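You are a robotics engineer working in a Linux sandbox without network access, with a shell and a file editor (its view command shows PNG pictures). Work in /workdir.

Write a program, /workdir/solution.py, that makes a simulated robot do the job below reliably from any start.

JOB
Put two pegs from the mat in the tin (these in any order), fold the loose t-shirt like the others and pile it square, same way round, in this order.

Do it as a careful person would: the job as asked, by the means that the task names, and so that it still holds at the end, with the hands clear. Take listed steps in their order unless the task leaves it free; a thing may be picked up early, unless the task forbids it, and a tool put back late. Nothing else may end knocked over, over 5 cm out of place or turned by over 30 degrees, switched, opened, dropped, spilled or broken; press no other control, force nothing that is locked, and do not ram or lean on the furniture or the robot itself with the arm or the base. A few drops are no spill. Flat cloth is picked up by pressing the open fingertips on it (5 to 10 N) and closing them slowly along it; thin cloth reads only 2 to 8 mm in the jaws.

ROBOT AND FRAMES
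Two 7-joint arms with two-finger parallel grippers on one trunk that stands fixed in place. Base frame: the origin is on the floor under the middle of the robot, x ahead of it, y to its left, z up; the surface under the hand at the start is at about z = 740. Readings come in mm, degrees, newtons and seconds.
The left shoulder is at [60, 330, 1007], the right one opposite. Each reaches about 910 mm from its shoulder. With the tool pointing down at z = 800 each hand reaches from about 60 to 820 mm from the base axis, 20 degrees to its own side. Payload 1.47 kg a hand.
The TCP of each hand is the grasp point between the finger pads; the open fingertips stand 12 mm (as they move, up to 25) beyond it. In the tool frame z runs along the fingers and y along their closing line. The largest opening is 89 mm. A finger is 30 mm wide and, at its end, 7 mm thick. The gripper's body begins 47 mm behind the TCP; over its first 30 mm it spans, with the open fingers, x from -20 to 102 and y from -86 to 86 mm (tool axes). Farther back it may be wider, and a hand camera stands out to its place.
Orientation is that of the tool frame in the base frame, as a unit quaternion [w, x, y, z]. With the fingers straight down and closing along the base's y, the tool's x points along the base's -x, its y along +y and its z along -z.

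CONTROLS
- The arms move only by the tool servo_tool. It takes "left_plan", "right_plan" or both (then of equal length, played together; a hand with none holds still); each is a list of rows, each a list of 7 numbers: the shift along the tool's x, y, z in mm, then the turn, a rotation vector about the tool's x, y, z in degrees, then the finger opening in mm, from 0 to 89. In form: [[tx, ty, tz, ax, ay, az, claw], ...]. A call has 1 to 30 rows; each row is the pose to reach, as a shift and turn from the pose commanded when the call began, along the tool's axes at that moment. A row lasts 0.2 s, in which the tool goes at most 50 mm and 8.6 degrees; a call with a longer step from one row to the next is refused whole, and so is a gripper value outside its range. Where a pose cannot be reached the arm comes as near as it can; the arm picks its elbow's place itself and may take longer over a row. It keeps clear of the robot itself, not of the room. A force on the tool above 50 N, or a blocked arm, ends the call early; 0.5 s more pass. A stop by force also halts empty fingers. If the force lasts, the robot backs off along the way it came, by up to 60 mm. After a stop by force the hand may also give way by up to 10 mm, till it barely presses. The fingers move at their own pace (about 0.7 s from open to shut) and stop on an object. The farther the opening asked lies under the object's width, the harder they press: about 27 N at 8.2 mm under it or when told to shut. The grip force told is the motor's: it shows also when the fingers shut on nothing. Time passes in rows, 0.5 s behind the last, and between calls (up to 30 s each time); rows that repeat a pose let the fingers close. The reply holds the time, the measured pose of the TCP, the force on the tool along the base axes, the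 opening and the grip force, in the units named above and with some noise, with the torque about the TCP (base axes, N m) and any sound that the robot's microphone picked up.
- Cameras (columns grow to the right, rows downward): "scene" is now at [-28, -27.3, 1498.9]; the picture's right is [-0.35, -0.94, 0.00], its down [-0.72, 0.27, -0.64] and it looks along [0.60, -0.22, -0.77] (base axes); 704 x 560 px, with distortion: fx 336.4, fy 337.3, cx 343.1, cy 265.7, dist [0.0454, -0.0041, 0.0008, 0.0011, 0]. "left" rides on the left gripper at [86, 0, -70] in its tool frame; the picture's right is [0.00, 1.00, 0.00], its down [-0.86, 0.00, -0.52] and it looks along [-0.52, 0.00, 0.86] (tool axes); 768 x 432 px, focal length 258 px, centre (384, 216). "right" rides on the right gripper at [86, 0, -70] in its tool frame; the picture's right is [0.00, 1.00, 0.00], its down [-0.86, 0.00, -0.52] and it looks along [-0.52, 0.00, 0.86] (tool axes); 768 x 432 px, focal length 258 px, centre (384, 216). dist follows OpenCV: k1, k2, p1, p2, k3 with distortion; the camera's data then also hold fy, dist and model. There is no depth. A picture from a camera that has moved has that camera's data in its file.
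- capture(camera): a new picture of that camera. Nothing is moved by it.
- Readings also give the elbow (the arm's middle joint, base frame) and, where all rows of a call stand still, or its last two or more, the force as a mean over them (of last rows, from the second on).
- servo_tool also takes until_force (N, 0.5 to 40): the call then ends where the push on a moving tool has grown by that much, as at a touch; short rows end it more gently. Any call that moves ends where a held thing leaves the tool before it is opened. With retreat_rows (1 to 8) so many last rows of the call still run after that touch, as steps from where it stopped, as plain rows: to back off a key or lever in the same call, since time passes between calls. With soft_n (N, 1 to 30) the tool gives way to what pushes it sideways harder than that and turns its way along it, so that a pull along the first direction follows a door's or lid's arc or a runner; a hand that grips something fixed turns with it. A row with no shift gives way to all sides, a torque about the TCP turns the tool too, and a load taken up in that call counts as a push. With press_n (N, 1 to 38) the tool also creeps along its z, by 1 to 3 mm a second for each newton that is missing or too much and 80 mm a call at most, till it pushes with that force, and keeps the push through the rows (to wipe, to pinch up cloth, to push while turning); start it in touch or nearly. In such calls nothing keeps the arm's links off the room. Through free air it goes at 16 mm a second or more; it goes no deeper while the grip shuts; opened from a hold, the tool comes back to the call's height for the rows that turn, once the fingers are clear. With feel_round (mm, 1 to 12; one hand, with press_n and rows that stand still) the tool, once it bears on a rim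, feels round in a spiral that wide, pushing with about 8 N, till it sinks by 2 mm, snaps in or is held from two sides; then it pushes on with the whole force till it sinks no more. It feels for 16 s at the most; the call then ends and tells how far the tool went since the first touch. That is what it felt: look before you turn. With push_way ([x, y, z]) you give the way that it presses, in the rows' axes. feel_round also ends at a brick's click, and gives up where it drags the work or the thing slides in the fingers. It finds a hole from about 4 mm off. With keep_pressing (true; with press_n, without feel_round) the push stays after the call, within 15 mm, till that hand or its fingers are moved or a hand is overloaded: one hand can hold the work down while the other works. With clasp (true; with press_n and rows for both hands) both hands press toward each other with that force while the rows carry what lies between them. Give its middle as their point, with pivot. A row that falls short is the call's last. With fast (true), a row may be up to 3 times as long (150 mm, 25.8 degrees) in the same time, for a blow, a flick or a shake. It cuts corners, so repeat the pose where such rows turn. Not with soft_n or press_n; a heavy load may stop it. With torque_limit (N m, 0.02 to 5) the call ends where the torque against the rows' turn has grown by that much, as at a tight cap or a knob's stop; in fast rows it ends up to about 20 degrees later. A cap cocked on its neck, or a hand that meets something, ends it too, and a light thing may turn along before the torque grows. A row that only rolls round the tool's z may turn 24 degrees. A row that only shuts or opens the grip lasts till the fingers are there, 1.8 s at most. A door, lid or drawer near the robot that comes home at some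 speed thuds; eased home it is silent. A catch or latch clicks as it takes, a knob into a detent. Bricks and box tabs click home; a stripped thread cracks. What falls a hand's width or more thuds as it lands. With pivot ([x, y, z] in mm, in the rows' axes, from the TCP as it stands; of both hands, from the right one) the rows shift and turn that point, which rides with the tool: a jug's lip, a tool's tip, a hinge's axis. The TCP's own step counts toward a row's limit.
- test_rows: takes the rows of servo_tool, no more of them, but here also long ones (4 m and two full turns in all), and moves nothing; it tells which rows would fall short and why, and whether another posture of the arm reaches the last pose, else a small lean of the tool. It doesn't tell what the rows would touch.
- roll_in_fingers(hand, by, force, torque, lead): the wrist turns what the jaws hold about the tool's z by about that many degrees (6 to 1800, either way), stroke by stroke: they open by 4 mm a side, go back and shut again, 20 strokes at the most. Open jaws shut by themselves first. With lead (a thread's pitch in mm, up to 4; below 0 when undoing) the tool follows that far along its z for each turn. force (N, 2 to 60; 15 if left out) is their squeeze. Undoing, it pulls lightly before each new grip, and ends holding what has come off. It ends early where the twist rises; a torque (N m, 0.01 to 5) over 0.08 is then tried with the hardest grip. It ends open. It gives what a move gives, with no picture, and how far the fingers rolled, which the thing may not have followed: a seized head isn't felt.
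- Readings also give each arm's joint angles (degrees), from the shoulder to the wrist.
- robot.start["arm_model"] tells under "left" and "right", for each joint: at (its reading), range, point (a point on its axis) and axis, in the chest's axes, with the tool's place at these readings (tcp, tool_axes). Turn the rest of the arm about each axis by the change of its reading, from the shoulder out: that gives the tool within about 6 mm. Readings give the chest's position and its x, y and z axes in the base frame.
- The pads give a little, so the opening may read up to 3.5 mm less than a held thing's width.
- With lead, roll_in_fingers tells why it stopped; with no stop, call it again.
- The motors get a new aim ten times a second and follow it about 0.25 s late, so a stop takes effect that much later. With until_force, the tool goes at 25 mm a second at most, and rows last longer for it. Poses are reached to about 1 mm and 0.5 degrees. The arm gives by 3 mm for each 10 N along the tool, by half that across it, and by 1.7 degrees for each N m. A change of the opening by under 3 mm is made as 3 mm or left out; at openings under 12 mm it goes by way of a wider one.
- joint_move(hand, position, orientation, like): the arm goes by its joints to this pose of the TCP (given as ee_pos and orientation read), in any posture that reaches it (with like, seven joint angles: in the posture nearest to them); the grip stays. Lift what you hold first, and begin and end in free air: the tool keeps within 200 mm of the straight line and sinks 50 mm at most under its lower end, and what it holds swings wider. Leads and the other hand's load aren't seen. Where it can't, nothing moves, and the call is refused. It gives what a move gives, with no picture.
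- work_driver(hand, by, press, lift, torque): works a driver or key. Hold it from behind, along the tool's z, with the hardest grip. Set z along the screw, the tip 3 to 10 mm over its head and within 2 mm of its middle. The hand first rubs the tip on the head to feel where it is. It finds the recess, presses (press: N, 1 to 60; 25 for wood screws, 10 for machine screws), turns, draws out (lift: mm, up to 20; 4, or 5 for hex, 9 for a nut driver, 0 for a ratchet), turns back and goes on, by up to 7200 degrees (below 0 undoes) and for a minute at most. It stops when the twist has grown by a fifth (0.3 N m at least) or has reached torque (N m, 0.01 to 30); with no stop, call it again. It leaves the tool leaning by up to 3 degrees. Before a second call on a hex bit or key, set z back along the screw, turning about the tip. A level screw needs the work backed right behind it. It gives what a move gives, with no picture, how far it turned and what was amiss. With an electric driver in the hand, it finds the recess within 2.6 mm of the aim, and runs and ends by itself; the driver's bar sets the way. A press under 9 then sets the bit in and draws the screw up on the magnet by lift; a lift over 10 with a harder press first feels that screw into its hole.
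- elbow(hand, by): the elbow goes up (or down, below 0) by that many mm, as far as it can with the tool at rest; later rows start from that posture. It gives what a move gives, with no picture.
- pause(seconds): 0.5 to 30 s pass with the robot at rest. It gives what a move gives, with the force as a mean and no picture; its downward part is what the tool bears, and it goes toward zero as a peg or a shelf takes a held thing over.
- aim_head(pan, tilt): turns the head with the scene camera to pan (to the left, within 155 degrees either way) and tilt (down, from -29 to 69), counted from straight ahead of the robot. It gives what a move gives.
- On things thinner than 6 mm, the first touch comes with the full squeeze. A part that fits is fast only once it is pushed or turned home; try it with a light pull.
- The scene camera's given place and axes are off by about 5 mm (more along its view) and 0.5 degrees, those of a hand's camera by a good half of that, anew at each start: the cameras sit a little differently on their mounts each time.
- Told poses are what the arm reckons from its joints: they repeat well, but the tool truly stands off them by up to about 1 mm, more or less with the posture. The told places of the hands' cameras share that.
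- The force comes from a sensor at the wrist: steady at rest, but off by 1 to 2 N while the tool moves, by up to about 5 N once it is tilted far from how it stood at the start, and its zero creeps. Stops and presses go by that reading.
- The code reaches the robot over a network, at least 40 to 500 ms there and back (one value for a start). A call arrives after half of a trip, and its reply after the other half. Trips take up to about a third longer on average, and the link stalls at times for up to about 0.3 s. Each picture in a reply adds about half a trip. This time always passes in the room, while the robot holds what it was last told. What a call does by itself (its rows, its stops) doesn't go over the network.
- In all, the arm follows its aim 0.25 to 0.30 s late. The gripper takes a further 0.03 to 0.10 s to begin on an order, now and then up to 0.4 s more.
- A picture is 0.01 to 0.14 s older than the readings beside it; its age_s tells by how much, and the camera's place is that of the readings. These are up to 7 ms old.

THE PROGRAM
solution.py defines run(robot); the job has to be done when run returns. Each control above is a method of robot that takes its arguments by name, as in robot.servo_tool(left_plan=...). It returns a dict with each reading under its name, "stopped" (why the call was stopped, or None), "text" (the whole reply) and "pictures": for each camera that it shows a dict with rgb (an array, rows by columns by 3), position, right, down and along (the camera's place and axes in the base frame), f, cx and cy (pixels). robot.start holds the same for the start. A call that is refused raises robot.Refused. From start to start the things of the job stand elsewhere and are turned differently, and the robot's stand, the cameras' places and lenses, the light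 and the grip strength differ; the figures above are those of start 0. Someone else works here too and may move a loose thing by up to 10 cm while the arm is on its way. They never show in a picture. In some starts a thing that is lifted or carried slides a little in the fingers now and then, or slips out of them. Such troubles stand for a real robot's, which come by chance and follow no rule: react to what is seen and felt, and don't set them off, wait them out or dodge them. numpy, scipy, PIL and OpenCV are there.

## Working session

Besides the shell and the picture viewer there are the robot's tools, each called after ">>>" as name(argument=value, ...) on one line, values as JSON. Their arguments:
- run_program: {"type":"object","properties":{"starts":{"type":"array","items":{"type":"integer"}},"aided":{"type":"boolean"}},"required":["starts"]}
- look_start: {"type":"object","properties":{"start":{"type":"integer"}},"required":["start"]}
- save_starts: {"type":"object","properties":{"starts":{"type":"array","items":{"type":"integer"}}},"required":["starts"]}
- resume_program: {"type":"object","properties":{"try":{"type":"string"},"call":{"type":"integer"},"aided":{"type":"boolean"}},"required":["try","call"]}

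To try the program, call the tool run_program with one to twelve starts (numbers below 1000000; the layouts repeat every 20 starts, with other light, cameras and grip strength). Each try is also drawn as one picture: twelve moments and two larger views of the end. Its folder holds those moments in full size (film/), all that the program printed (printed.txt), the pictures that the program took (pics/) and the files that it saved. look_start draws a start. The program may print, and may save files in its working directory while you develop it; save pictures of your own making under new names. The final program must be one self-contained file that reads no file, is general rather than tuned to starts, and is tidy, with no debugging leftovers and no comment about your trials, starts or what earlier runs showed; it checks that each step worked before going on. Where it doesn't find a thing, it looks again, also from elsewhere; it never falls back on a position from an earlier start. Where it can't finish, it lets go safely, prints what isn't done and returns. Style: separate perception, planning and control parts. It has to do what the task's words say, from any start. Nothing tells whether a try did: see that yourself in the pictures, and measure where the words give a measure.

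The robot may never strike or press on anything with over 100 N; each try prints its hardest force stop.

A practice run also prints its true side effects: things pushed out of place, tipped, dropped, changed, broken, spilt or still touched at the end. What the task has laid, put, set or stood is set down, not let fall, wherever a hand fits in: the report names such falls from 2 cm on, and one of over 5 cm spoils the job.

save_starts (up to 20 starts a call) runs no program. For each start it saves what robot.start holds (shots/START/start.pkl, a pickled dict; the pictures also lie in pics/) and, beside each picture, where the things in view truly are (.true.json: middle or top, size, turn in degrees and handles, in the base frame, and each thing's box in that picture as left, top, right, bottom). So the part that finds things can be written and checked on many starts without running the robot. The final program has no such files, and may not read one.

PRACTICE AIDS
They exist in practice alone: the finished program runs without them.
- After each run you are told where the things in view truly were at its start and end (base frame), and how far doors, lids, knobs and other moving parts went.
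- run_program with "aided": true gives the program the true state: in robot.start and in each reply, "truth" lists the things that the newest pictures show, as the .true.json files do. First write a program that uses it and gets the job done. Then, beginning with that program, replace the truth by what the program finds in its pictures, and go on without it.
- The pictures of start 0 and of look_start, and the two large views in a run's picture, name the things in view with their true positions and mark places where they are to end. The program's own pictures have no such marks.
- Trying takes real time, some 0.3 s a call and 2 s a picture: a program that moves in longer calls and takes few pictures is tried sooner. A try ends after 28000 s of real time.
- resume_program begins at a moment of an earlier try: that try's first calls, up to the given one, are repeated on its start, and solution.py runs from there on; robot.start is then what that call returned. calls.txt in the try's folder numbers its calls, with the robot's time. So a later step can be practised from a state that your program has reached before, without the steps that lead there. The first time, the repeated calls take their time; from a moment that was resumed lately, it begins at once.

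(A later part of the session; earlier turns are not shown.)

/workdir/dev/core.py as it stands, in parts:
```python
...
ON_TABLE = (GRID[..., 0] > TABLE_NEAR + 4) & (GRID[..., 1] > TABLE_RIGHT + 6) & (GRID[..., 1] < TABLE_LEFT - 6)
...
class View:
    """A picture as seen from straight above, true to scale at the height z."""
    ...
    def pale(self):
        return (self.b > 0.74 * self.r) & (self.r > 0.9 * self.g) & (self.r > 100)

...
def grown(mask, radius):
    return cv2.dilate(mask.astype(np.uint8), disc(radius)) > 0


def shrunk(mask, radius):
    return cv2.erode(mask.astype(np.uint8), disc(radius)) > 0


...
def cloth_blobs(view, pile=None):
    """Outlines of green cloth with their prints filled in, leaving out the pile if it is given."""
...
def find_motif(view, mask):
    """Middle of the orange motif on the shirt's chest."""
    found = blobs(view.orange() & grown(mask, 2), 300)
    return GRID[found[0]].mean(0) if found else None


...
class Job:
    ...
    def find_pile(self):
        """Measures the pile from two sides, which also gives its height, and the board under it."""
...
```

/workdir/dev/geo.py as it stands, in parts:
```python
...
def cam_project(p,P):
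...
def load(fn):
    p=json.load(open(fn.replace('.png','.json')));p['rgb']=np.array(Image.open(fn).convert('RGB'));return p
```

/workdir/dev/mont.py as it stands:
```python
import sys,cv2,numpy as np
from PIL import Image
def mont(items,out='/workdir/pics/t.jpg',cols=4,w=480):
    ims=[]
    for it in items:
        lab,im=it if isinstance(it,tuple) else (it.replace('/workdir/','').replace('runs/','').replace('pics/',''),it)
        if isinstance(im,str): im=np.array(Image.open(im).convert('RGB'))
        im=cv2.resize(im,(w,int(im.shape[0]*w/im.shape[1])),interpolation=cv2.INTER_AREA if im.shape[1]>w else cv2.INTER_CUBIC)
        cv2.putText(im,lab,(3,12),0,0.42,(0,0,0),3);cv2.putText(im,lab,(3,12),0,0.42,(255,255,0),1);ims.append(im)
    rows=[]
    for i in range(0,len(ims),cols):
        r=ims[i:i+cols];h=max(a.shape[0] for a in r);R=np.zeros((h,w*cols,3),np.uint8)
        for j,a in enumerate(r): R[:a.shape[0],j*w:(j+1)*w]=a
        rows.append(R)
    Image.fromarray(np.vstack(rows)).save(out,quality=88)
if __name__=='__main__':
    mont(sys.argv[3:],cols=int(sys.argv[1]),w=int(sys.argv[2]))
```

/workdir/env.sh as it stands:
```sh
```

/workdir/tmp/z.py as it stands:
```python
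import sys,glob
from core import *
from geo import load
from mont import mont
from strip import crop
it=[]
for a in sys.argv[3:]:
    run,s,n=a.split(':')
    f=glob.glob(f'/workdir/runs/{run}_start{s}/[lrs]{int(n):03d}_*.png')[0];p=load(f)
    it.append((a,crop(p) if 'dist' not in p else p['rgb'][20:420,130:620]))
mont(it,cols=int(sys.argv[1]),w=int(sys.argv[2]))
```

View /workdir/pics/t.jpg

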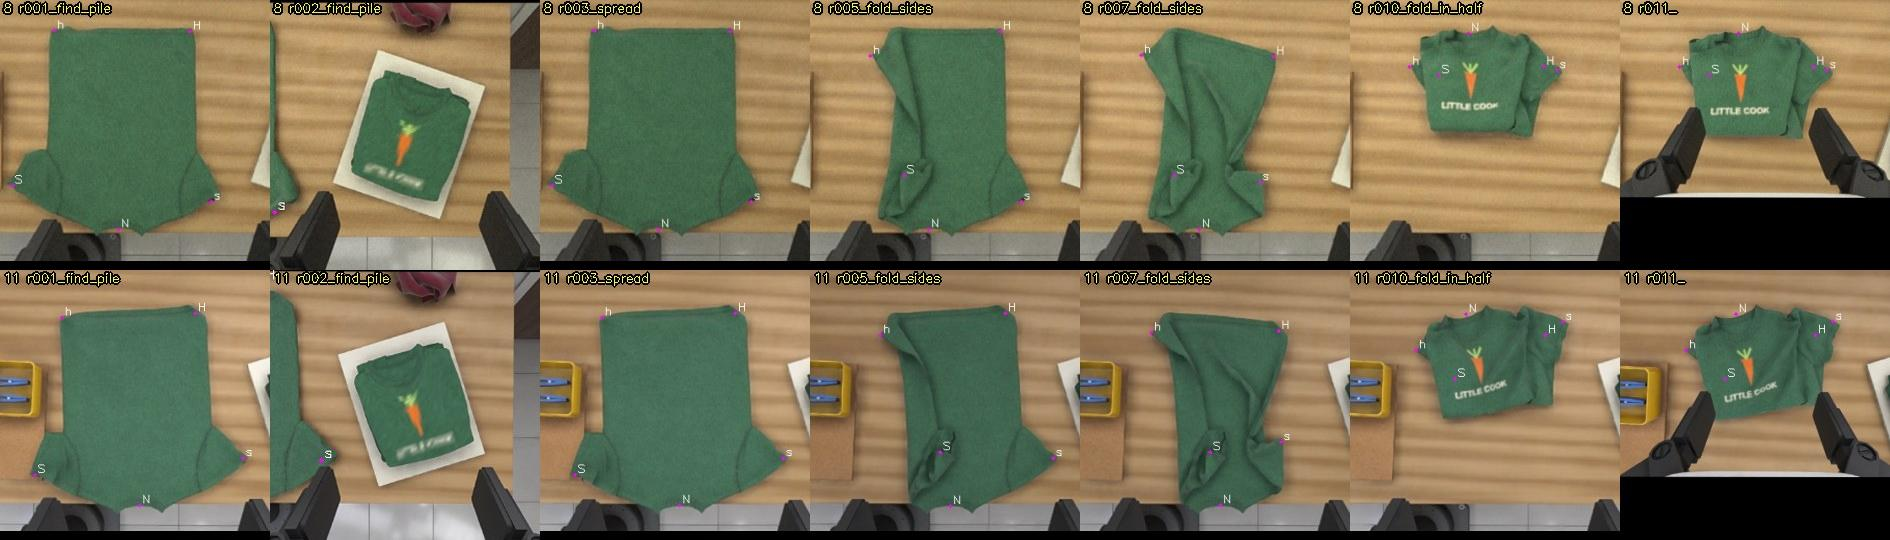

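```bash
cd /workdir; sed -n 128,300p tmp/parts_v3/5_job.py; grep -n "def corner_grip" -A75 tmp/parts_v3/3_planning.py; diff tmp/parts_v3/4_control.py parts/4_control.py
```

```text
            if found:
                return view, found[0]
        raise Mishap("the shirt is not in sight")

    # ---- spreading

    def spread(self):
        """Gets the shirt to lie flat and face down with its collar toward the robot."""
        by_hem = False
        for _ in range(10):
            try:
                view, mask = self.look_at_shirt()
                hem = find_part(mask, HEM)
                square = hem.error < 3.3 and hem.frame.v[0] > 0.8
                if square and hem.frame.local(GRID[mask])[:, 1].min() < 50 and find_motif(view, mask) is None:
                    return fit_pattern(mask, BODY, [hem.frame]).frame, mask
                by_hem = square and not by_hem and pinch_posture("left", hem_grips(hem.frame)["left"]) is not None
                if by_hem:
                    self.lay_by_hem(hem_grips(hem.frame))
                    continue
                grips = sleeve_grips(view, mask) or {"right": self.first_grip(mask)}
                self.arms.pinch(grips, anchored=False)
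                if "left" not in grips:
                    self.take_lowest_corner()
                self.lay_stretched()
            except Mishap as mishap:
                print("Spreading the shirt again:", mishap)
                by_hem = False
                self.put_cloth_down()
        return None

    def first_grip(self, mask):
        return tip_grip(sharp_tips(mask)[0], 14, 30)

    def take_lowest_corner(self):
        """Lets the shirt hang from the right hand, lays its lowest corner on the table and takes that with the left."""
        arms = self.arms
        arms.move({"right": dict(tips=arms.fingertips("right") + (0, 0, 140))},
                  {"right": dict(tcp=(420, -250, 1312), yaw=jaw_yaw("right", (420, -250), 0, arms.yaw("right")))})
        arms.move({"right": dict(tcp=(440, -250, 1280)), "rows": 2},
                  {"right": dict(tcp=(470, -540, 1005)), "left": dict(tcp=(430, -160, 960), yaw=-60, lean=25 * way(-60), claw=89)})
        found = [blob & (GRID[..., 1] > -470) for blob in cloth_blobs(View(arms.picture("left"), TABLE_Z + 4), self.pile)]
        if not found or not found[0].any():
            raise Mishap("the hanging end did not come to lie on the table")
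        arms.pinch({"left": tip_grip(farthest_tip(found[0], arms.position("right")[:2]), 17, 34)}, anchored=False)

    def lay_stretched(self):
        """Lifts the shirt with both hands, draws it taut between them and lays it toward the robot."""
        arms = self.arms
        span = min(arms.span(), 420.0)
        line = lay_line(self.tin, self.pile, 260)
        arms.move({hand: dict(tips=at(arms.fingertips(hand), max(arms.fingertips(hand)[2], 920))) for hand in HANDS},
                  abreast(480, line, 1130, span))
        arms.move(abreast(480, line, 1130, 580, 16), until_force=2)
        span = arms.span() - 15
        line = lay_line(self.tin, self.pile, span / 2)
        arms.move(abreast(480, line, 1130, span), abreast(660, line, 1110, span, 6), abreast(630, line, 1000, span, 3),
                  abreast(395, line, 790, span), abreast(330, line, 758, span, 2))
        arms.let_go(HANDS)

    def lay_by_hem(self, grips):
        """Lifts the shirt by both ends of its hem and lays it away from the robot."""
        arms = self.arms
        arms.pinch(grips)
        span = arms.span() + 4
        line = lay_line(self.tin, self.pile, 225)
        far = left_reach(line + span / 2, TABLE_Z + 28, 45)
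        rise = {hand: dict(tips=arms.fingertips(hand) + (-50, 0, 110)) for hand in HANDS}

        def to(x, z, rows=1):
            return abreast(x, line, z, span, rows)

        if HEM_LAY == "peel":
            arms.move(rise, to(400, 1020), to(270, 1085), to(235, 1085), {"rows": 2})
            arms.move(to(300, 1030, 2), to(far - 150, 850, 9), to(far, TABLE_Z + 28, 7))
        elif HEM_LAY == "edge":
            arms.move(rise, to(400, 1150), to(300, 1235), to(235, 1235), {"rows": 2})
            arms.move(to(235, 1090), to(300, 1030, 2), to(far - 150, 850, 9), to(far, TABLE_Z + 28, 7))
        else:
            arms.move(rise, to(400, 1150), to(300, 1235), {"rows": 3})
            arms.move(to(320, 1190, 2), to(far - 90, 830, 14), to(far, TABLE_Z + 28, 5))
        arms.let_go(HANDS)

    def put_cloth_down(self):
        """Lowers whatever cloth is still held onto the free middle of the table and opens the hands."""
        arms = self.arms
        keeper = next((hand for hand in reversed(HANDS) if arms.holds(hand)), None)
        for hand in HANDS:
            if hand != keeper:
                arms.move({hand: dict(claw=40)}, {hand: dict(tcp=at(arms.position(hand), max(arms.position(hand)[2], 860)))})
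                arms.move({hand: PARKED if hand == "left" else from_above((500, -620), 460)}, fast=True)
        if keeper:
            arms.move({keeper: dict(tips=at(arms.fingertips(keeper), 1000))}, {keeper: dict(tips=np.array([450, -340, 1260]))},
                      {keeper: dict(tips=np.array([490, -330, TABLE_Z + 80]))})
            arms.let_go([keeper])

    # ---- folding

    def fold_side(self, frame, mask, side):
        """Turns a side in by its sleeve; drawing the sleeve a little toward the collar brings the hem along."""
        arms = self.arms
        arms.pinch({"right": flap_grip(mask, frame, side)})
        u, v = frame.local(arms.fingertips("right")[:2])
        reach = side * u - FOLD_HALF

        def over(share, z, lean):
            place = at(frame.world((u - side * 2 * reach * share, v - DRIFT * min(1.2 * share, 1))), TABLE_Z + z)
            return {"right": dict(tips=place, wish=side * frame.u * lean), "rows": 2}

        arms.move(over(0.17, 10 + 0.35 * reach, 0), over(0.5, 12 + 0.55 * reach, 10),
                  over(0.85, 18 + 0.3 * reach, 25), over(1.0, 20, 35))
        arms.let_go(["right"], 22)

    def fold_sides(self, frame, mask):
        for side in (1, -1):
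            self.fold_side(frame, mask, side)
            _, mask = self.look_at_shirt(TABLE_Z + 8)
        return frame, mask

    def fold_in_half(self, frame, mask):
        """Takes both shoulders, tows the hem into the left hand's reach and lays the collar over onto it."""
        arms = self.arms
        u, v = frame.local(GRID[mask]).T
        hem = np.percentile(v[np.abs(u) < 80], 99.7)
        grips = {hand: corner_grip(mask & (GRID[..., 0] > TABLE_NEAR), SIDE[hand] * frame.u - frame.v, 15, 26.0) for hand in HANDS}
        grips = {hand: grip._replace(lean=-20 * SIDE[hand] * across(grip.inward)) for hand, grip in grips.items()}
        arms.pinch(grips, prefer={hand: SIDE[hand] * 45 for hand in HANDS})
        held = {hand: frame.local(arms.fingertips(hand)[:2]) for hand in HANDS}
        travel = hem + 12 - 2 * np.mean([place[1] for place in held.values()])
        end = frame.world(held["left"] + (0, travel))
        tow = max(end[0] - left_reach(end[1], TABLE_Z + 30, 40), 0.0)

        def to(shift, z, rows=1):
            return {**{hand: dict(tips=at(frame.world(held[hand] + (SIDE[hand] * 4, shift - tow)), TABLE_Z + z), wish=(0, -20 * SIDE[hand]))
                       for hand in HANDS}, "rows": rows}

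        arms.move(to(tow * 0.8, 20), to(0, 22, 3))
        arms.move(*(to(travel * (1 - math.cos(turn)) / 2, 27 + 90 * math.sin(turn)) for turn in np.linspace(0, math.pi, 16)[1:]))
        arms.let_go(HANDS, 22)
        _, mask = self.look_at_shirt(TABLE_Z + 15)
        return frame, mask

    def carry(self, frame):
        """Takes the pack by its fold and lays it on the pile, which turns it face up."""
        arms = self.arms
        opening, margin, hang_lean, end_lean = CARRY
        _, mask = self.look_at_shirt(TABLE_Z + 12)
        pack = bounding_box(GRID[mask], frame.angle)
        grip = edge_grip(mask, pack.frame.world((0, pack.depth / 2)), -pack.frame.v, opening, margin)
        arms.pinch({"right": grip}, surface=TABLE_Z + 12, prefer={"right": -90.0})
        held = pack.frame.local(arms.fingertips("right")[:2])
        rest = held[1] + pack.depth / 2
        top, pile = self.pile.top, self.pile.frame
        yaw = arms.yaw("right") + wrap(pile.angle - pack.frame.angle)

        def over(place, v, z, rows, lean, **goal):
            tips = at(place.world((held[0], v)), z)
            return {"right": dict(tips=tips, lean=forward_lean(tips, place.v, lean), **goal), "rows": rows}

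        far = self.pile.depth / 2
        arms.move(over(pack.frame, held[1] - 0.3 * rest, TABLE_Z + 0.6 * rest, 5, 0))
        arms.move(over(pack.frame, held[1] - 0.6 * rest, top + rest + 45, 5, 0))
        arms.move(over(pile, far + 15, top + rest + 35, 14, hang_lean, yaw=yaw), {"rows": 2})
        arms.move(over(pile, far - 15, top + rest - 20, 2, hang_lean), over(pile, far - 0.6 * rest, top + 0.45 * rest, 5, end_lean))
        arms.move(over(pile, far - rest, top + 16, 5, end_lean))
        arms.let_go(["right"], 40)
        self.look_from("right", from_above(pile.origin - (40, 0), 420))

    def run(self):
        self.get_ready()
        if not self.put_pegs():
            print("Not done: the pegs are not both in the tin.")
        self.find_pile()
155:def corner_grip(mask, outward, inset, opening):
156-    """A grip that closes along the diagonal of the cloth's outermost corner in that direction."""
157-    edge = outline(mask)
158-    reach = edge @ unit(outward)
159-    return Grip(edge[reach > reach.max() - 3].mean(0) - inset * unit(outward), -unit(outward), opening)
160-
161-
59,60c59,60
<         for first in range(0, len(path), 28):
<             part = path[first:first + 28]
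---
>         while path:
>             part, path = path[:28], path[28:]
67c67,70
<             if stopped and "until_force" in options and "left the tool" not in stopped:
---
>             if stopped and "left the tool" in stopped:
>                 reached = np.argmin([sum(length(states[hand][:3] - self.position(hand)) for hand in hands) for states in part])
>                 path = part[reached:] + path
>             elif stopped and "until_force" in options:
69c72
<             if stopped or "out of reach" in self.reply["text"]:
---
>             elif stopped or "out of reach" in self.reply["text"]:
104a108,114
>     def untwist(self, hand):
>         """Brings the elbow back up if it has wandered far to a side."""
>         if abs(self.reply[hand + "_joint angles"][2]) > 70:
>             state = self.state(hand)
>             with contextlib.suppress(self.robot.Refused):
>                 self.swing_to(hand, state[:3], state[3], state[4:6])
> 
108a119,122
>     def press(self, hand, force, *legs):
>         """Goes through the legs while the hand pushes straight down."""
>         self.move(*legs, press_n=force, push_way=[float(v) for v in self.matrix(hand).T @ [0, 0, -1.0]])
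> 
113,116c127
<             posture = pinch_posture(hand, grip)
<             if posture is None or grip.spot[0] < TABLE_NEAR + 5:
<                 raise Mishap("the cloth is out of the %s hand's reach" % hand)
<             inward, lean = posture
---
>             inward, lean = pinch_posture(hand, grip)
128,130c139
<             closing[-1]["rows"] = 1
<             downward = [float(v) for v in self.matrix(hand).T @ [0, 0, -1.0]]
<             self.move({"rows": 3}, *closing, {"rows": 1}, press_n=7, push_way=downward)
---
>             self.press(hand, 7, {"rows": 3}, *closing, {"rows": 1})
```

```bash
cd /workdir; . ./env.sh; grep -n "def hem_grips" -A8 tmp/parts_v3/3_planning.py; grep -n "def sleeve_grips" -A25 tmp/parts_v3/3_planning.py; for s in 22 23 25 27 30 31; do echo == $s; grep "hem_grips\|lay_by_hem\|PRINT\|sleeve_grips" runs/016_start$s/log.txt | grep -v "fast" | sed 's/ q \[[^]]*\]//g' | cut -c1-210 | tail -14; done; python3 tmp/z.py 6 315 016:22:43 016:23:21 016:25:35 016:27:45 016:30:28 016:31:35 016:22:46 016:23:24 016:25:38 016:27:48 016:30:31 016:31:39
```

```text
126:def hem_grips(frame, inset=(0.0, 0.0)):
127-    """A grip on each end of the hem, closing along the corner's diagonal."""
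128-    corners = {hand: (SIDE[hand] * (BODY_HALF - 17 - inset[0]), SHIRT_LENGTH - 17 - inset[1]) for hand in HANDS}
129-    return {hand: Grip(frame.world(corners[hand]), unit(-SIDE[hand] * frame.u - frame.v), 28.0) for hand in HANDS}
130-
131-
132-def lay_line(tin, pile, half_span):
133-    """The y along which the shirt is laid, clear of the tin and with the right hand clear of the pile."""
134-    from_tin = box_corners(tin)[:, 1].min() - 215 if tin is not None else -360.0
109:def sleeve_grips(view, mask):
110-    """Grips with which the shirt, laid toward the robot, comes to lie face down; maybe the right hand's alone."""
111-    fits = {side: find_part(mask, pattern) for side, pattern in FLANKS.items()}
112-    seen = min(fits, key=lambda side: fits[side].error)
113-    frame, error = fits[seen]
114-    if error > 7.5:
115-        return None
116-    if error > 4.0 or sample(signed_distance(mask), frame.world([(-125 * seen, 80)]))[0] > 0:
117-        return {"right": sleeve_grip(mask, frame, seen, error < 4.0)}
118-    wearers_left = 1 if is_face_up(view, mask, frame) else -1
119-    sides = {"right": wearers_left, "left": -wearers_left}
120-    grips = {hand: sleeve_grip(mask, frame, side, side == seen) for hand, side in sides.items()}
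121-    if grips["left"].spot[1] > grips["right"].spot[1] + 150 and pinch_posture("left", grips["left"]):
122-        return grips
123-    return {"right": grips["right"]}
124-
125-
126-def hem_grips(frame, inset=(0.0, 0.0)):
127-    """A grip on each end of the hem, closing along the corner's diagonal."""
128-    corners = {hand: (SIDE[hand] * (BODY_HALF - 17 - inset[0]), SHIRT_LENGTH - 17 - inset[1]) for hand in HANDS}
129-    return {hand: Grip(frame.world(corners[hand]), unit(-SIDE[hand] * frame.u - frame.v), 28.0) for hand in HANDS}
130-
131-
132-def lay_line(tin, pile, half_span):
133-    """The y along which the shirt is laid, clear of the tin and with the right hand clear of the pile."""
134-    from_tin = box_corners(tin)[:, 1].min() - 215 if tin is not None else -360.0
== 22
[116|58.9|c34]   = sleeve_grips ({},0.0)
[1129|99.9|c54]   = sleeve_grips ({right:([303.7, -177.1],[0.9, 0.5],34,None)},0.0)
[1902|150.7|c74]   = sleeve_grips ({right:([565.5, -288.9],[0.8, 0.5],34,None)},0.0)
[2980|192.2|c94]   = sleeve_grips ({right:([312.8, -393.5],[-0.1, 1.0],34,None)},0.0)
[3369|207.8|c102] PRINT Spreading the shirt again: the hanging end did not come to lie on the table
[3642|223.9|c109]   = sleeve_grips ({},0.0)
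[4282|264.6|c129]   = hem_grips {left:([601.8, -305.5],[-0.8, -0.6],28.0,None),right:([559.7, -600.1],[-0.6, 0.8],28.0,None)}
[4501|277.5|c134] spread.lay_by_hem 17 l [235,-221,1254] gap 2.3 F [0.1,-0.5,-0.5]; r [237,-502,1258] gap 4.2 F [-0.1,0.2,-0.5]; 
[4661|283.9|c136] spread.lay_by_hem 21 l [712,-212,787] gap 2.3 F [0.4,-0.4,-0.4]; r [723,-501,792] gap 4.2 F [-0.1,-0.2,-0.2]; 
[4709|287.1|c138] lay_by_hem.let_go 3 l [683,-188,842] gap 28.5 F [0.6,-0.5,-0.6]; r [723,-501,865] gap 28.1 F [0.0,-0.1,0.1]; 
== 23
[121|64.4|c34]   = sleeve_grips ({},0.0)
[1165|119.2|c54]   = sleeve_grips ({right:([312.1, -604.1],[-0.9, 0.4],34,None),left:([609.5, -220.0],[0.6, -0.8],34,None)},0.0)
[1663|156.7|c67]   = hem_grips {left:([615.2, -158.8],[-0.7, -0.7],28.0,None),right:([600.3, -466.5],[-0.7, 0.7],28.0,None)}
[1911|171.8|c72] spread.lay_by_hem 17 l [232,-190,1253] gap 1.5 F [0.3,-0.7,-0.9]; r [236,-481,1257] gap 5.2 F [0.2,-0.1,-0.5]; 
[2050|178.5|c74] spread.lay_by_hem 21 l [730,-187,785] gap 1.5 F [0.8,-1.6,-1.8]; r [743,-484,793] gap 5.2 F [-0.1,-0.5,-0.4]; 
[2100|181.2|c76] lay_by_hem.let_go 3 l [701,-166,841] gap 27.5 F [0.6,-1.8,-1.0]; r [741,-484,866] gap 28.0 F [-0.1,-0.3,0.1]; 
== 25
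[108|53.2|c34]   = sleeve_grips ({},0.0)
[1058|97.3|c54]   = sleeve_grips ({right:([310.3, -179.2],[0.5, 0.8],34,None)},0.0)
[1562|133.7|c74]   = sleeve_grips ({right:([566.3, -242.1],[0.8, 0.6],34,None)},0.0)
[2422|170.7|c94]   = sleeve_grips ({right:([375.3, -627.3],[-1.0, 0.2],34,None),left:([628.9, -248.3],[0.5, -0.9],34,None)},0.0)
[3196|201.8|c107]   = hem_grips {left:([622.8, -132.7],[-0.7, -0.7],28.0,None),right:([603.3, -456.4],[-0.7, 0.7],28.0,None)}
[3452|215.0|c112] spread.lay_by_hem 18 l [232,-183,1255] gap 1.2 F [0.5,-0.2,-0.3]; r [235,-493,1257] gap 3.2 F [0.0,0.5,-0.2]; 
[3585|220.9|c114] spread.lay_by_hem 21 l [736,-174,784] gap 1.2 F [0.3,-0.4,-0.5]; r [747,-490,792] gap 3.2 F [-0.2,0.9,-0.1]; 
[3612|223.1|c116] lay_by_hem.let_go 3 l [707,-152,841] gap 28.0 F [0.7,-0.2,-0.5]; r [743,-489,864] gap 28.4 F [-0.2,0.0,0.0]; 
[3619|225.9|c118]   = sleeve_grips ({right:([425.3, -581.1],[-1.0, 0.1],34,None),left:([393.2, -156.3],[0.9, 0.5],34,None)},0.0)
[4180|250.2|c131]   = sleeve_grips ({right:([314.3, -555.5],[-1.0, 0.3],34,None),left:([310.8, -122.6],[0.9, 0.5],34,None)},0.0)
[4557|275.2|c144]   = hem_grips {left:([667.8, -175.7],[-0.7, -0.7],28.0,None),right:([646.4, -499.9],[-0.7, 0.7],28.0,None)}
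[4730|289.5|c149] spread.lay_by_hem 18 l [234,-183,1254] gap 2.0 F [0.6,-0.7,-0.3]; r [236,-494,1258] gap 3.6 F [-0.2,0.4,-0.2]; 
[4798|295.4|c151] spread.lay_by_hem 21 l [733,-179,782] gap 2.0 F [0.6,-0.3,-0.3]; r [749,-491,794] gap 3.6 F [-0.6,0.3,-0.1]; 
[4815|298.1|c153] lay_by_hem.let_go 3 l [705,-157,841] gap 28.0 F [0.7,-0.3,-0.3]; r [745,-490,866] gap 27.6 F [-0.4,0.6,0.2]; 
== 27
[1202|110.7|c65]   = sleeve_grips ({right:([389.5, -142.6],[1.0, 0.2],34,None)},0.0)
[1778|145.7|c85]   = sleeve_grips ({right:([621.6, -285.0],[0.5, -0.8],34,None)},0.0)
[2635|183.8|c105]   = sleeve_grips ({right:([524.1, -243.4],[0.8, 0.5],34,None)},0.0)
[3502|220.1|c125]   = sleeve_grips ({right:([362.9, -633.7],[-1.0, 0.3],34,None),left:([609.3, -269.8],[0.5, -0.9],34,None)},0.0)
[4002|253.0|c138]   = hem_grips {left:([603.7, -125.9],[-0.7, -0.7],28.0,None),right:([599.2, -438.8],[-0.7, 0.7],28.0,None)}
[4197|265.8|c143] spread.lay_by_hem 17 l [234,-179,1255] gap 1.7 F [0.1,-0.3,0.0]; r [238,-479,1259] gap 3.1 F [-0.3,0.2,-0.4]; 
[4321|271.7|c145] spread.lay_by_hem 21 l [734,-174,784] gap 1.7 F [0.0,-0.4,-1.0]; r [747,-478,792] gap 3.1 F [-0.5,0.0,0.2]; 
[4359|274.3|c147] lay_by_hem.let_go 3 l [706,-153,841] gap 27.7 F [0.4,-0.3,-1.0]; r [744,-478,864] gap 28.3 F [-0.7,0.0,0.3]; 
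[4365|277.1|c149]   = sleeve_grips ({right:([423.6, -571.1],[-1.0, 0.1],34,None),left:([399.3, -143.3],[0.9, 0.5],34,None)},0.0)
[4702|302.0|c162]   = hem_grips {left:([655.1, -170.8],[-0.8, -0.6],28.0,None),right:([617.3, -487.5],[-0.6, 0.8],28.0,None)}
[4803|314.3|c167] spread.lay_by_hem 18 l [235,-180,1257] gap 2.0 F [0.2,-0.3,-0.2]; r [235,-481,1258] gap 5.9 F [-0.6,0.1,-0.4]; 
[4917|319.8|c169] spread.lay_by_hem 21 l [735,-172,784] gap 2.0 F [0.3,-0.3,-1.3]; r [748,-482,792] gap 5.9 F [-0.4,-0.3,0.4]; 
[4951|321.8|c171] lay_by_hem.let_go 3 l [706,-151,842] gap 28.0 F [0.3,-0.3,-0.8]; r [746,-481,865] gap 28.0 F [-0.4,0.2,0.1]; 
[4956|323.9|c173]   = sleeve_grips ({right:([456.0, -585.0],[-1.0, 0.0],34,None),left:([403.7, -162.7],[0.8, 0.6],34,None)},0.0)
== 30
[100|49.3|c34]   = sleeve_grips ({},0.0)
[945|83.0|c54]   = sleeve_grips ({right:([561.7, -262.1],[0.8, 0.6],34,None)},0.0)
[1406|117.3|c74]   = sleeve_grips ({right:([371.1, -623.0],[-1.0, 0.1],34,None),left:([614.5, -231.6],[0.5, -0.8],34,None)},0.0)
[2024|147.5|c87]   = hem_grips {left:([574.5, -148.2],[-0.6, -0.8],28.0,None),right:([619.2, -457.7],[-0.8, 0.6],28.0,None)}
[2303|159.6|c92] spread.lay_by_hem 17 l [232,-184,1256] gap 2.8 F [0.2,0.1,-0.2]; r [236,-487,1258] gap 3.6 F [0.3,0.0,-0.4]; 
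[2444|165.4|c94] spread.lay_by_hem 21 l [733,-181,782] gap 2.8 F [-0.5,-0.2,-0.4]; r [749,-487,794] gap 3.6 F [-0.2,-0.2,-0.1]; 
[2483|167.8|c96] lay_by_hem.let_go 3 l [703,-158,838] gap 27.6 F [-0.6,0.1,-0.4]; r [744,-487,865] gap 27.6 F [-0.1,-0.4,-0.1]; 
[2491|170.8|c98]   = sleeve_grips ({right:([420.0, -550.1],[-0.9, 0.4],34,None)},0.0)
[3590|214.9|c118]   = sleeve_grips ({right:([353.5, -562.5],[-0.7, -0.7],34,None)},0.0)
[4289|257.1|c138]   = sleeve_grips ({right:([555.7, -323.3],[-0.3, -1.0],34,None)},0.0)
[4804|296.3|c158]   = sleeve_grips ({right:([319.4, -62.6],[0.7, 0.7],34,None)},0.0)
== 31
[98|51.4|c34]   = sleeve_grips ({},0.0)
[1022|95.7|c54]   = sleeve_grips ({right:([312.5, -190.1],[0.2, 1.0],34,None)},0.0)
[1565|136.3|c74]   = sleeve_grips ({right:([538.3, -280.8],[0.8, 0.6],34,None)},0.0)
[2366|174.1|c94]   = sleeve_grips ({right:([368.1, -642.3],[-0.8, 0.6],34,None),left:([627.1, -283.9],[0.5, -0.9],34,None)},0.0)
[3009|201.8|c107]   = hem_grips {left:([617.1, -179.8],[-0.7, -0.7],28.0,None),right:([609.7, -470.5],[-0.7, 0.7],28.0,None)}
[3244|213.2|c112] spread.lay_by_hem 17 l [233,-195,1255] gap 1.1 F [0.2,0.0,0.3]; r [238,-474,1260] gap 4.3 F [0.4,0.4,-0.3]; 
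[3364|218.2|c114] spread.lay_by_hem 21 l [700,-195,798] gap 0.0 F [0.2,-0.8,0.7]; r [713,-476,806] gap 4.3 F [-0.7,0.5,-0.4]; stopped in row 20 (left hand): the held thing left the tool; the commanded pose is n
[3368|218.2|c115] PRINT Spreading the shirt again: something slipped out of the fingers
[3619|230.2|c122]   = sleeve_grips ({},0.0)
[4186|271.5|c142]   = sleeve_grips ({right:([562.2, -266.2],[0.8, 0.6],34,None)},0.0)
[4739|310.1|c162]   = sleeve_grips ({right:([339.5, -635.5],[-0.7, 0.7],34,None),left:([606.4, -284.1],[0.5, -0.9],34,None)},0.0)
```

View /workdir/pics/t.jpg

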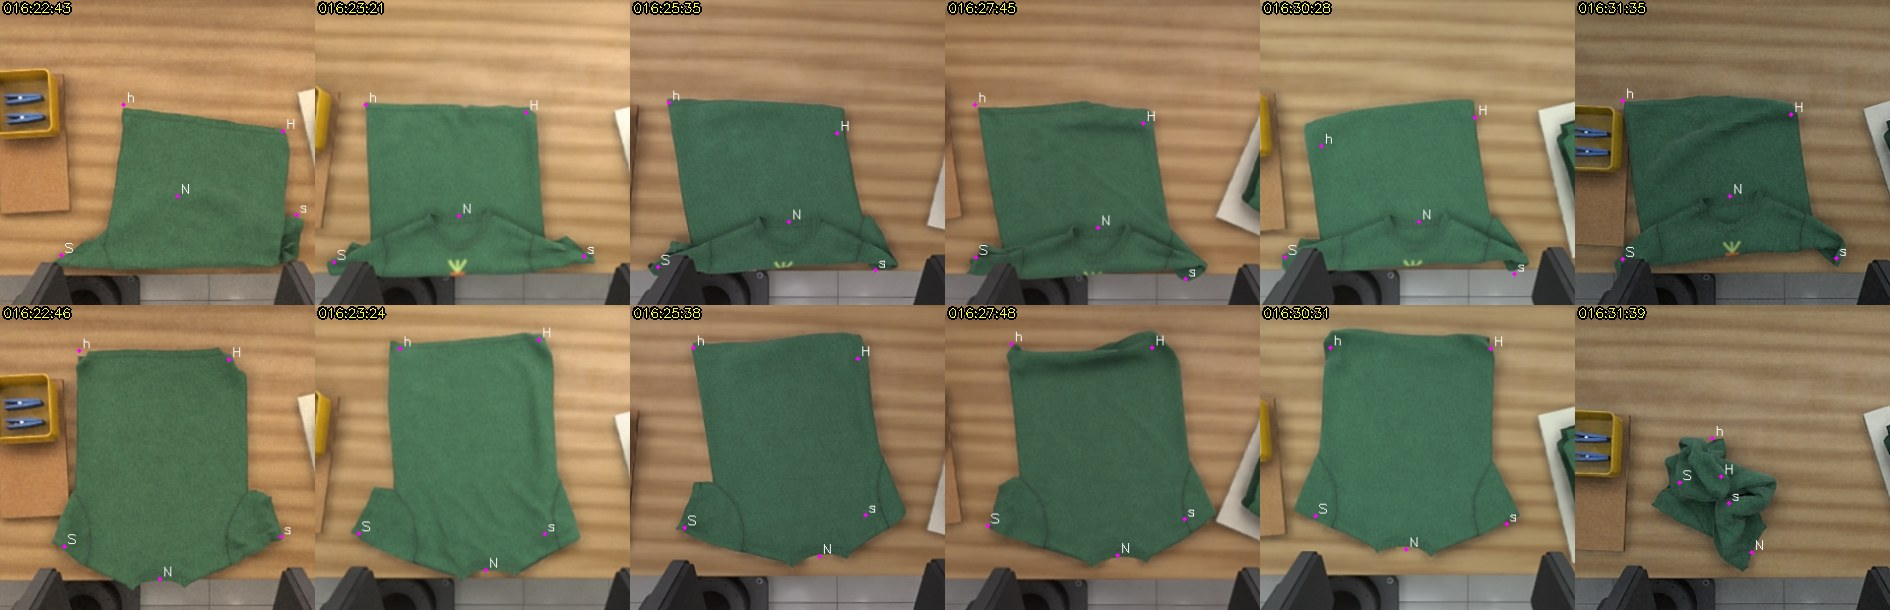

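```bash
cd /workdir; . ./env.sh; python3 - <<'E'
from geo import *
from mont import mont
import glob
it=[]
for f,P in (('009_start8/s008_fold_in_half',(300,-340,770)),('009_start8/s009_fold_in_half',(660,-340,770)),('010_start11/s009_fold_in_half',(660,-340,770)),('016_start23/s034_fold_in_half',(300,-380,770)),('016_start23/s035_fold_in_half',(640,-350,770))):
    p=load('runs/'+f+'.png');u,v=cam_project(p,P).astype(int)
    print(f,p['truth'] and (p['truth']['neck'],p['truth']['top_z']))
    it.append((f,p['rgb'][v-60:v+60,u-80:u+80]))
for f in ('009_start8/r011_','010_start11/r011_','016_start23/r036_look_at_pack'):
    p=load('runs/'+f+'.png');u,v=cam_project(p,np.array(p['truth']['centre'])).astype(int);it.append((f,p['rgb'][max(v-110,0):v+100,u-140:u+140]))
p=load('runs/009_start8/r002_find_pile.png');it.append(('pile',p['rgb'][80:290,244:524]))
mont(it,cols=3,w=600)
E
sed -n 135,160p runs/016_start23/log.txt | sed 's/ q \[[^]]*\]//g' | cut -c1-230
```

```text
009_start8/s008_fold_in_half ([264.0, -324.0, 724.0], 778.0)
009_start8/s009_fold_in_half ([668.0, -331.0, 776.0], 801.0)
010_start11/s009_fold_in_half ([665.0, -340.0, 787.0], 813.0)
016_start23/s034_fold_in_half ([259.0, -395.0, 730.0], 773.0)
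016_start23/s035_fold_in_half ([652.0, -360.0, 765.0], 784.0)
[3041|251.3|c112]   = side_fold (110.2,([604.7, -266.9],[0.1, -1.0],26.0,None))
[3041|251.3|c112]   = side_fold (116.8,([579.4, -465.9],[-0.1, 1.0],26.0,None))
[3046|254.4|c113] pinch.pinch 6 fast l [318,-302,843] gap 25.5 F [0.1,-0.3,0.3]; r [332,-473,845] gap 25.5 F [0.5,-0.2,-0.1]; 
[3063|256.1|c114] pinch.pinch 3 l [321,-304,775] gap 25.5 F [0.1,-0.6,0.4]; r [333,-473,776] gap 25.5 F [0.6,-0.1,-0.1]; 
[3120|258.4|c115] pinch.press 7 press_n l [331,-313,771] gap 4.5 F [-1.0,-0.3,5.6]; 
[3191|260.8|c116] pinch.press 7 press_n r [341,-464,770] gap 3.5 F [-0.6,-0.6,7.0]; 
[3191|260.8|c116]   = left_reach 670.0
[3291|263.8|c117] fold_in_half 6 l [270,-312,780] gap 4.5 F [0.3,-0.9,-0.6]; r [279,-476,783] gap 3.2 F [0.5,-0.3,-0.1]; 
[3457|268.7|c119] fold_in_half 15 l [660,-262,782] gap 4.5 F [0.7,-2.2,-1.2]; r [680,-433,792] gap 3.2 F [-0.3,-0.6,0.3]; 
[3564|272.2|c121] fold_in_half.let_go 3 l [641,-228,837] gap 22.5 F [0.7,-2.4,-1.8]; r [680,-449,862] gap 22.5 F [0.5,-0.7,-0.3]; 
[3576|275.0|c122] look_at_pack.look_at_shirt 9 fast l [399,90,999] gap 88.8 F [0.3,0.0,0.1]; r [502,-326,1076] gap 88.8 F [-0.4,0.0,0.1]; 
[3578|275.0|c123]   pic r036_look_at_pack [[714, -280, 758], [706, -392, 748], [659, -467, 753], [643, -375, 752], [649, -367, 765]] 0.28 806.0
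[3581|277.4|c124] slide_pack.slide_cloth 3 fast r [660,-359,840] gap 88.8 F [-0.3,0.0,-1.2]; 
[3597|279.0|c125] slide_pack.slide_cloth 2 r [663,-360,777] gap 88.8 F [-0.2,-0.3,0.1]; 
[3699|283.4|c126] slide_cloth.press 17 press_n r [801,-316,762] gap 89.2 F [-2.0,-1.0,5.2]; 
[3728|284.9|c127] slide_pack.slide_cloth 2 r [800,-317,840] gap 88.8 F [-0.2,-0.3,-0.1]; 
[3742|286.9|c128] look_at_pack.look_at_shirt 4 fast l [400,89,1001] gap 88.8 F [0.0,0.1,0.3]; r [650,-327,1076] gap 88.8 F [-0.3,-0.1,0.0]; 
[3744|286.9|c129]   pic r037_look_at_pack [[841, -238, 757], [832, -351, 747], [796, -423, 754], [774, -334, 752], [782, -324, 763]] 0.28 792.0
[3747|290.1|c130] pile_up.look_at_board 6 fast l [400,90,1000] gap 88.8 F [-0.2,0.0,-0.1]; r [427,-802,1117] gap 88.8 F [0.0,-0.5,-0.2]; 
[3749|290.1|c131]   pic r038_look_at_board [[841, -238, 757], [832, -351, 747], [796, -423, 754], [774, -334, 752], [782, -324, 763]] 0.28 792.0
[3749|290.1|c131]   = find_board (F(494,-802,14.3),251.8,312.1)
[3752|293.3|c132] pile_up.slide_board 3 fast r [362,-887,864] gap 88.8 F [0.2,0.0,-0.3]; 
[3754|295.0|c133] pile_up.slide_board 4 r [364,-888,766] gap 88.8 F [0.5,-0.2,0.0]; 
[3766|299.9|c134] slide_board.press 26 press_n r [327,-548,758] gap 89.2 F [-2.2,1.1,8.0]; stopped in row 20 (right hand): the force on the tool passed its limit at 50 N (the readin
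[3766|299.9|c134] ALL [('peg', [611.0, -11.0, 760.0], -98.0), ('tin', None, -97.0), ('peg', [573.0, -6.0, 760.0], -97.0), ('green t-s', [750.0, -322.0, 753.0], None), ('folded gr', [468.0, -499.0, 779.0], -83.0), ('cream lin', [47
[3766|299.9|c134] Traceback (most recent call last):
```

View /workdir/pics/t.jpg

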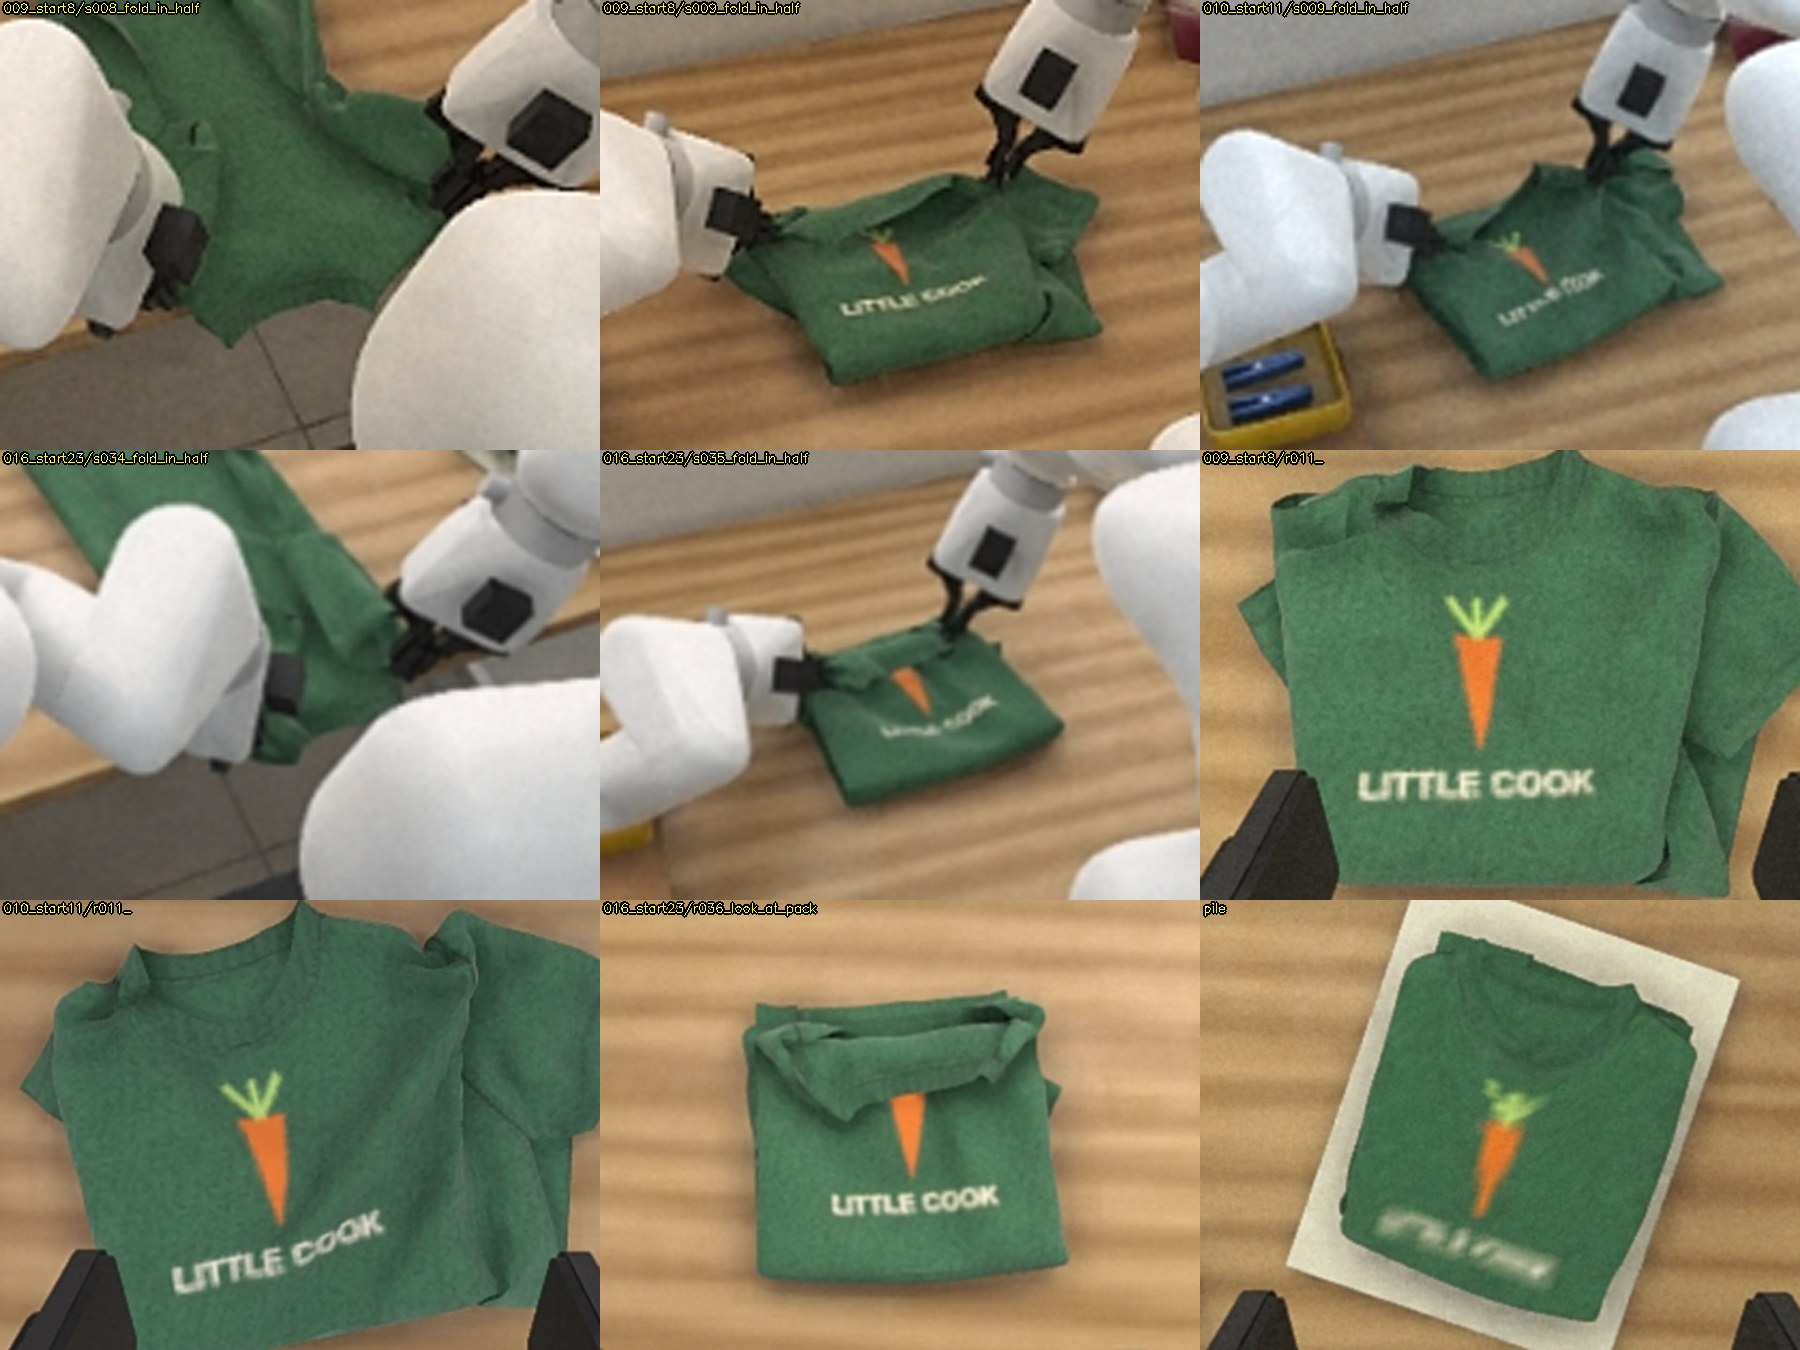

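```bash
cd /workdir; . ./env.sh; cat > tmp/c1.py <<'E'
from core import *
from geo import load
import glob
for f in sorted(glob.glob('runs/0[01][68]_start*/r0*find_pile.png')+glob.glob('runs/01[1-4]*/r00*find_pile.png')):
    p=load(f)
    if p['position'][1]>-600: continue
    v=View(p,785);rgb=np.dstack([v.r,v.g,v.b])
    wood=ON_TABLE&(v.r>v.g)&(v.g>v.b)&(v.r>40)
    med=np.median(rgb[wood],0)
    out=[]
    for m in cloth_blobs(v):
        mo=find_motif(v,m)
        ring=grown(m,16)&~grown(m,8)
        inner=shrunk(m,4)
        let=inner&(v.b>np.percentile(v.b[inner],99.3))
        out.append((np.median(rgb[m],0).round(),np.percentile(rgb[ring],70,axis=0).round(),np.median(rgb[let],0).round(),mo is not None,round((v.pale()&ON_TABLE)[ring].mean(),2),(v.pale()&inner).sum()))
    o=max(out,key=lambda o:o[4]) if out else None
    print(f[5:22],med.round(),*o if o else '', 'board/wood',(o[1]/med).round(2))
E
python3 tmp/c1.py | cut -c1-170 | awk 'NR%2==1 || /start20/'
```

```text
006_start1/r010_f [204. 166. 112.] [ 77. 123.  85.] [238. 230. 199.] [197. 205. 168.] True 0.71 236 board/wood [1.17 1.39 1.78]
006_start4/r010_f [183. 148. 104.] [ 73. 117.  85.] [226. 217. 194.] [184. 190. 163.] True 0.7 230 board/wood [1.23 1.47 1.87]
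008_start10/r009_ [170. 134.  95.] [63. 99. 72.] [203. 190. 170.] [166. 169. 144.] True 0.75 294 board/wood [1.19 1.42 1.79]
008_start12/r009_ [173. 148. 111.] [ 62. 106.  82.] [201. 205. 194.] [164. 181. 163.] True 0.71 51 board/wood [1.16 1.39 1.75]
008_start14/r010_ [133. 106.  73.] [49. 80. 56.] [158. 151. 134.] [134. 139. 116.] True 0.74 217 board/wood [1.19 1.42 1.84]
008_start16/r009_ [145. 114.  76.] [54. 85. 58.] [171. 162. 139.] [144. 146. 118.] True 0.74 263 board/wood [1.18 1.42 1.83]
008_start18/r009_ [169. 137.  95.] [ 65. 104.  74.] [206. 197. 175.] [170. 176. 148.] True 0.73 250 board/wood [1.22 1.44 1.84]
008_start8/r009_f [165. 135.  91.] [61. 99. 68.] [196. 190. 165.] [156. 164. 135.] True 0.72 206 board/wood [1.19 1.41 1.81]
011_start12/r002_ [175. 150. 113.] [ 63. 108.  83.] [204. 208. 197.] [166. 183. 164.] True 0.71 55 board/wood [1.17 1.39 1.74]
011_start16/r002_ [152. 119.  80.] [56. 89. 61.] [179. 169. 144.] [150. 154. 124.] True 0.74 257 board/wood [1.18 1.42 1.8 ]
012_start12/r002_ [177. 151. 113.] [ 63. 108.  83.] [203. 207. 196.] [166. 183. 165.] True 0.74 55 board/wood [1.15 1.37 1.73]
012_start14/r002_ [138. 109.  75.] [51. 83. 59.] [164. 157. 139.] [139. 144. 120.] True 0.76 220 board/wood [1.19 1.44 1.85]
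012_start7/r002_f [166. 131.  92.] [59. 92. 65.] [189. 177. 156.] [159. 161. 136.] True 0.78 296 board/wood [1.14 1.35 1.7 ]
013_start14/r002_ [139. 109.  75.] [51. 83. 59.] [164. 157. 139.] [140. 145. 121.] True 0.76 218 board/wood [1.18 1.44 1.85]
013_start33/r002_ [144. 117.  81.] [50. 83. 59.] [169. 163. 144.] [137. 144. 121.] True 0.75 197 board/wood [1.17 1.39 1.78]
013_start7/r002_f [165. 130.  91.] [58. 91. 65.] [187. 175. 155.] [158. 160. 135.] True 0.78 288 board/wood [1.13 1.35 1.7 ]
014_start27/r002_ [161. 126.  91.] [ 64. 101.  75.] [204. 192. 177.] [164. 168. 147.] True 0.81 266 board/wood [1.27 1.52 1.95]
014_start7/r002_f [165. 131.  92.] [58. 91. 64.] [187. 175. 156.] [158. 160. 134.] True 0.78 293 board/wood [1.13 1.34 1.7 ]
016_start20/r009_ [179. 129.  82.] [ 74. 105.  69.] [218. 189. 156.] [183. 171. 135.] True 0.01 419 board/wood [1.22 1.47 1.9 ]
016_start21/r011_ [148. 120.  84.] [56. 91. 66.] [177. 172. 154.] [143. 150. 126.] True 0.76 184 board/wood [1.2  1.43 1.83]
016_start23/r009_ [173. 140.  98.] [ 68. 110.  78.] [205. 197. 176.] [165. 172. 145.] True 0.77 241 board/wood [1.18 1.41 1.8 ]
016_start25/r009_ [139. 111.  82.] [46. 76. 57.] [154. 146. 137.] [129. 133. 117.] True 0.78 225 board/wood [1.11 1.32 1.67]
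016_start27/r009_ [162. 127.  92.] [ 64. 101.  76.] [205. 193. 178.] [164. 168. 147.] True 0.8 265 board/wood [1.27 1.52 1.93]
016_start29/r009_ [150. 119.  81.] [56. 90. 63.] [181. 173. 152.] [156. 162. 134.] True 0.76 224 board/wood [1.21 1.45 1.88]
016_start31/r009_ [124. 104.  77.] [46. 81. 63.] [152. 154. 146.] [122. 135. 122.] True 0.72 49 board/wood [1.23 1.48 1.9 ]
```

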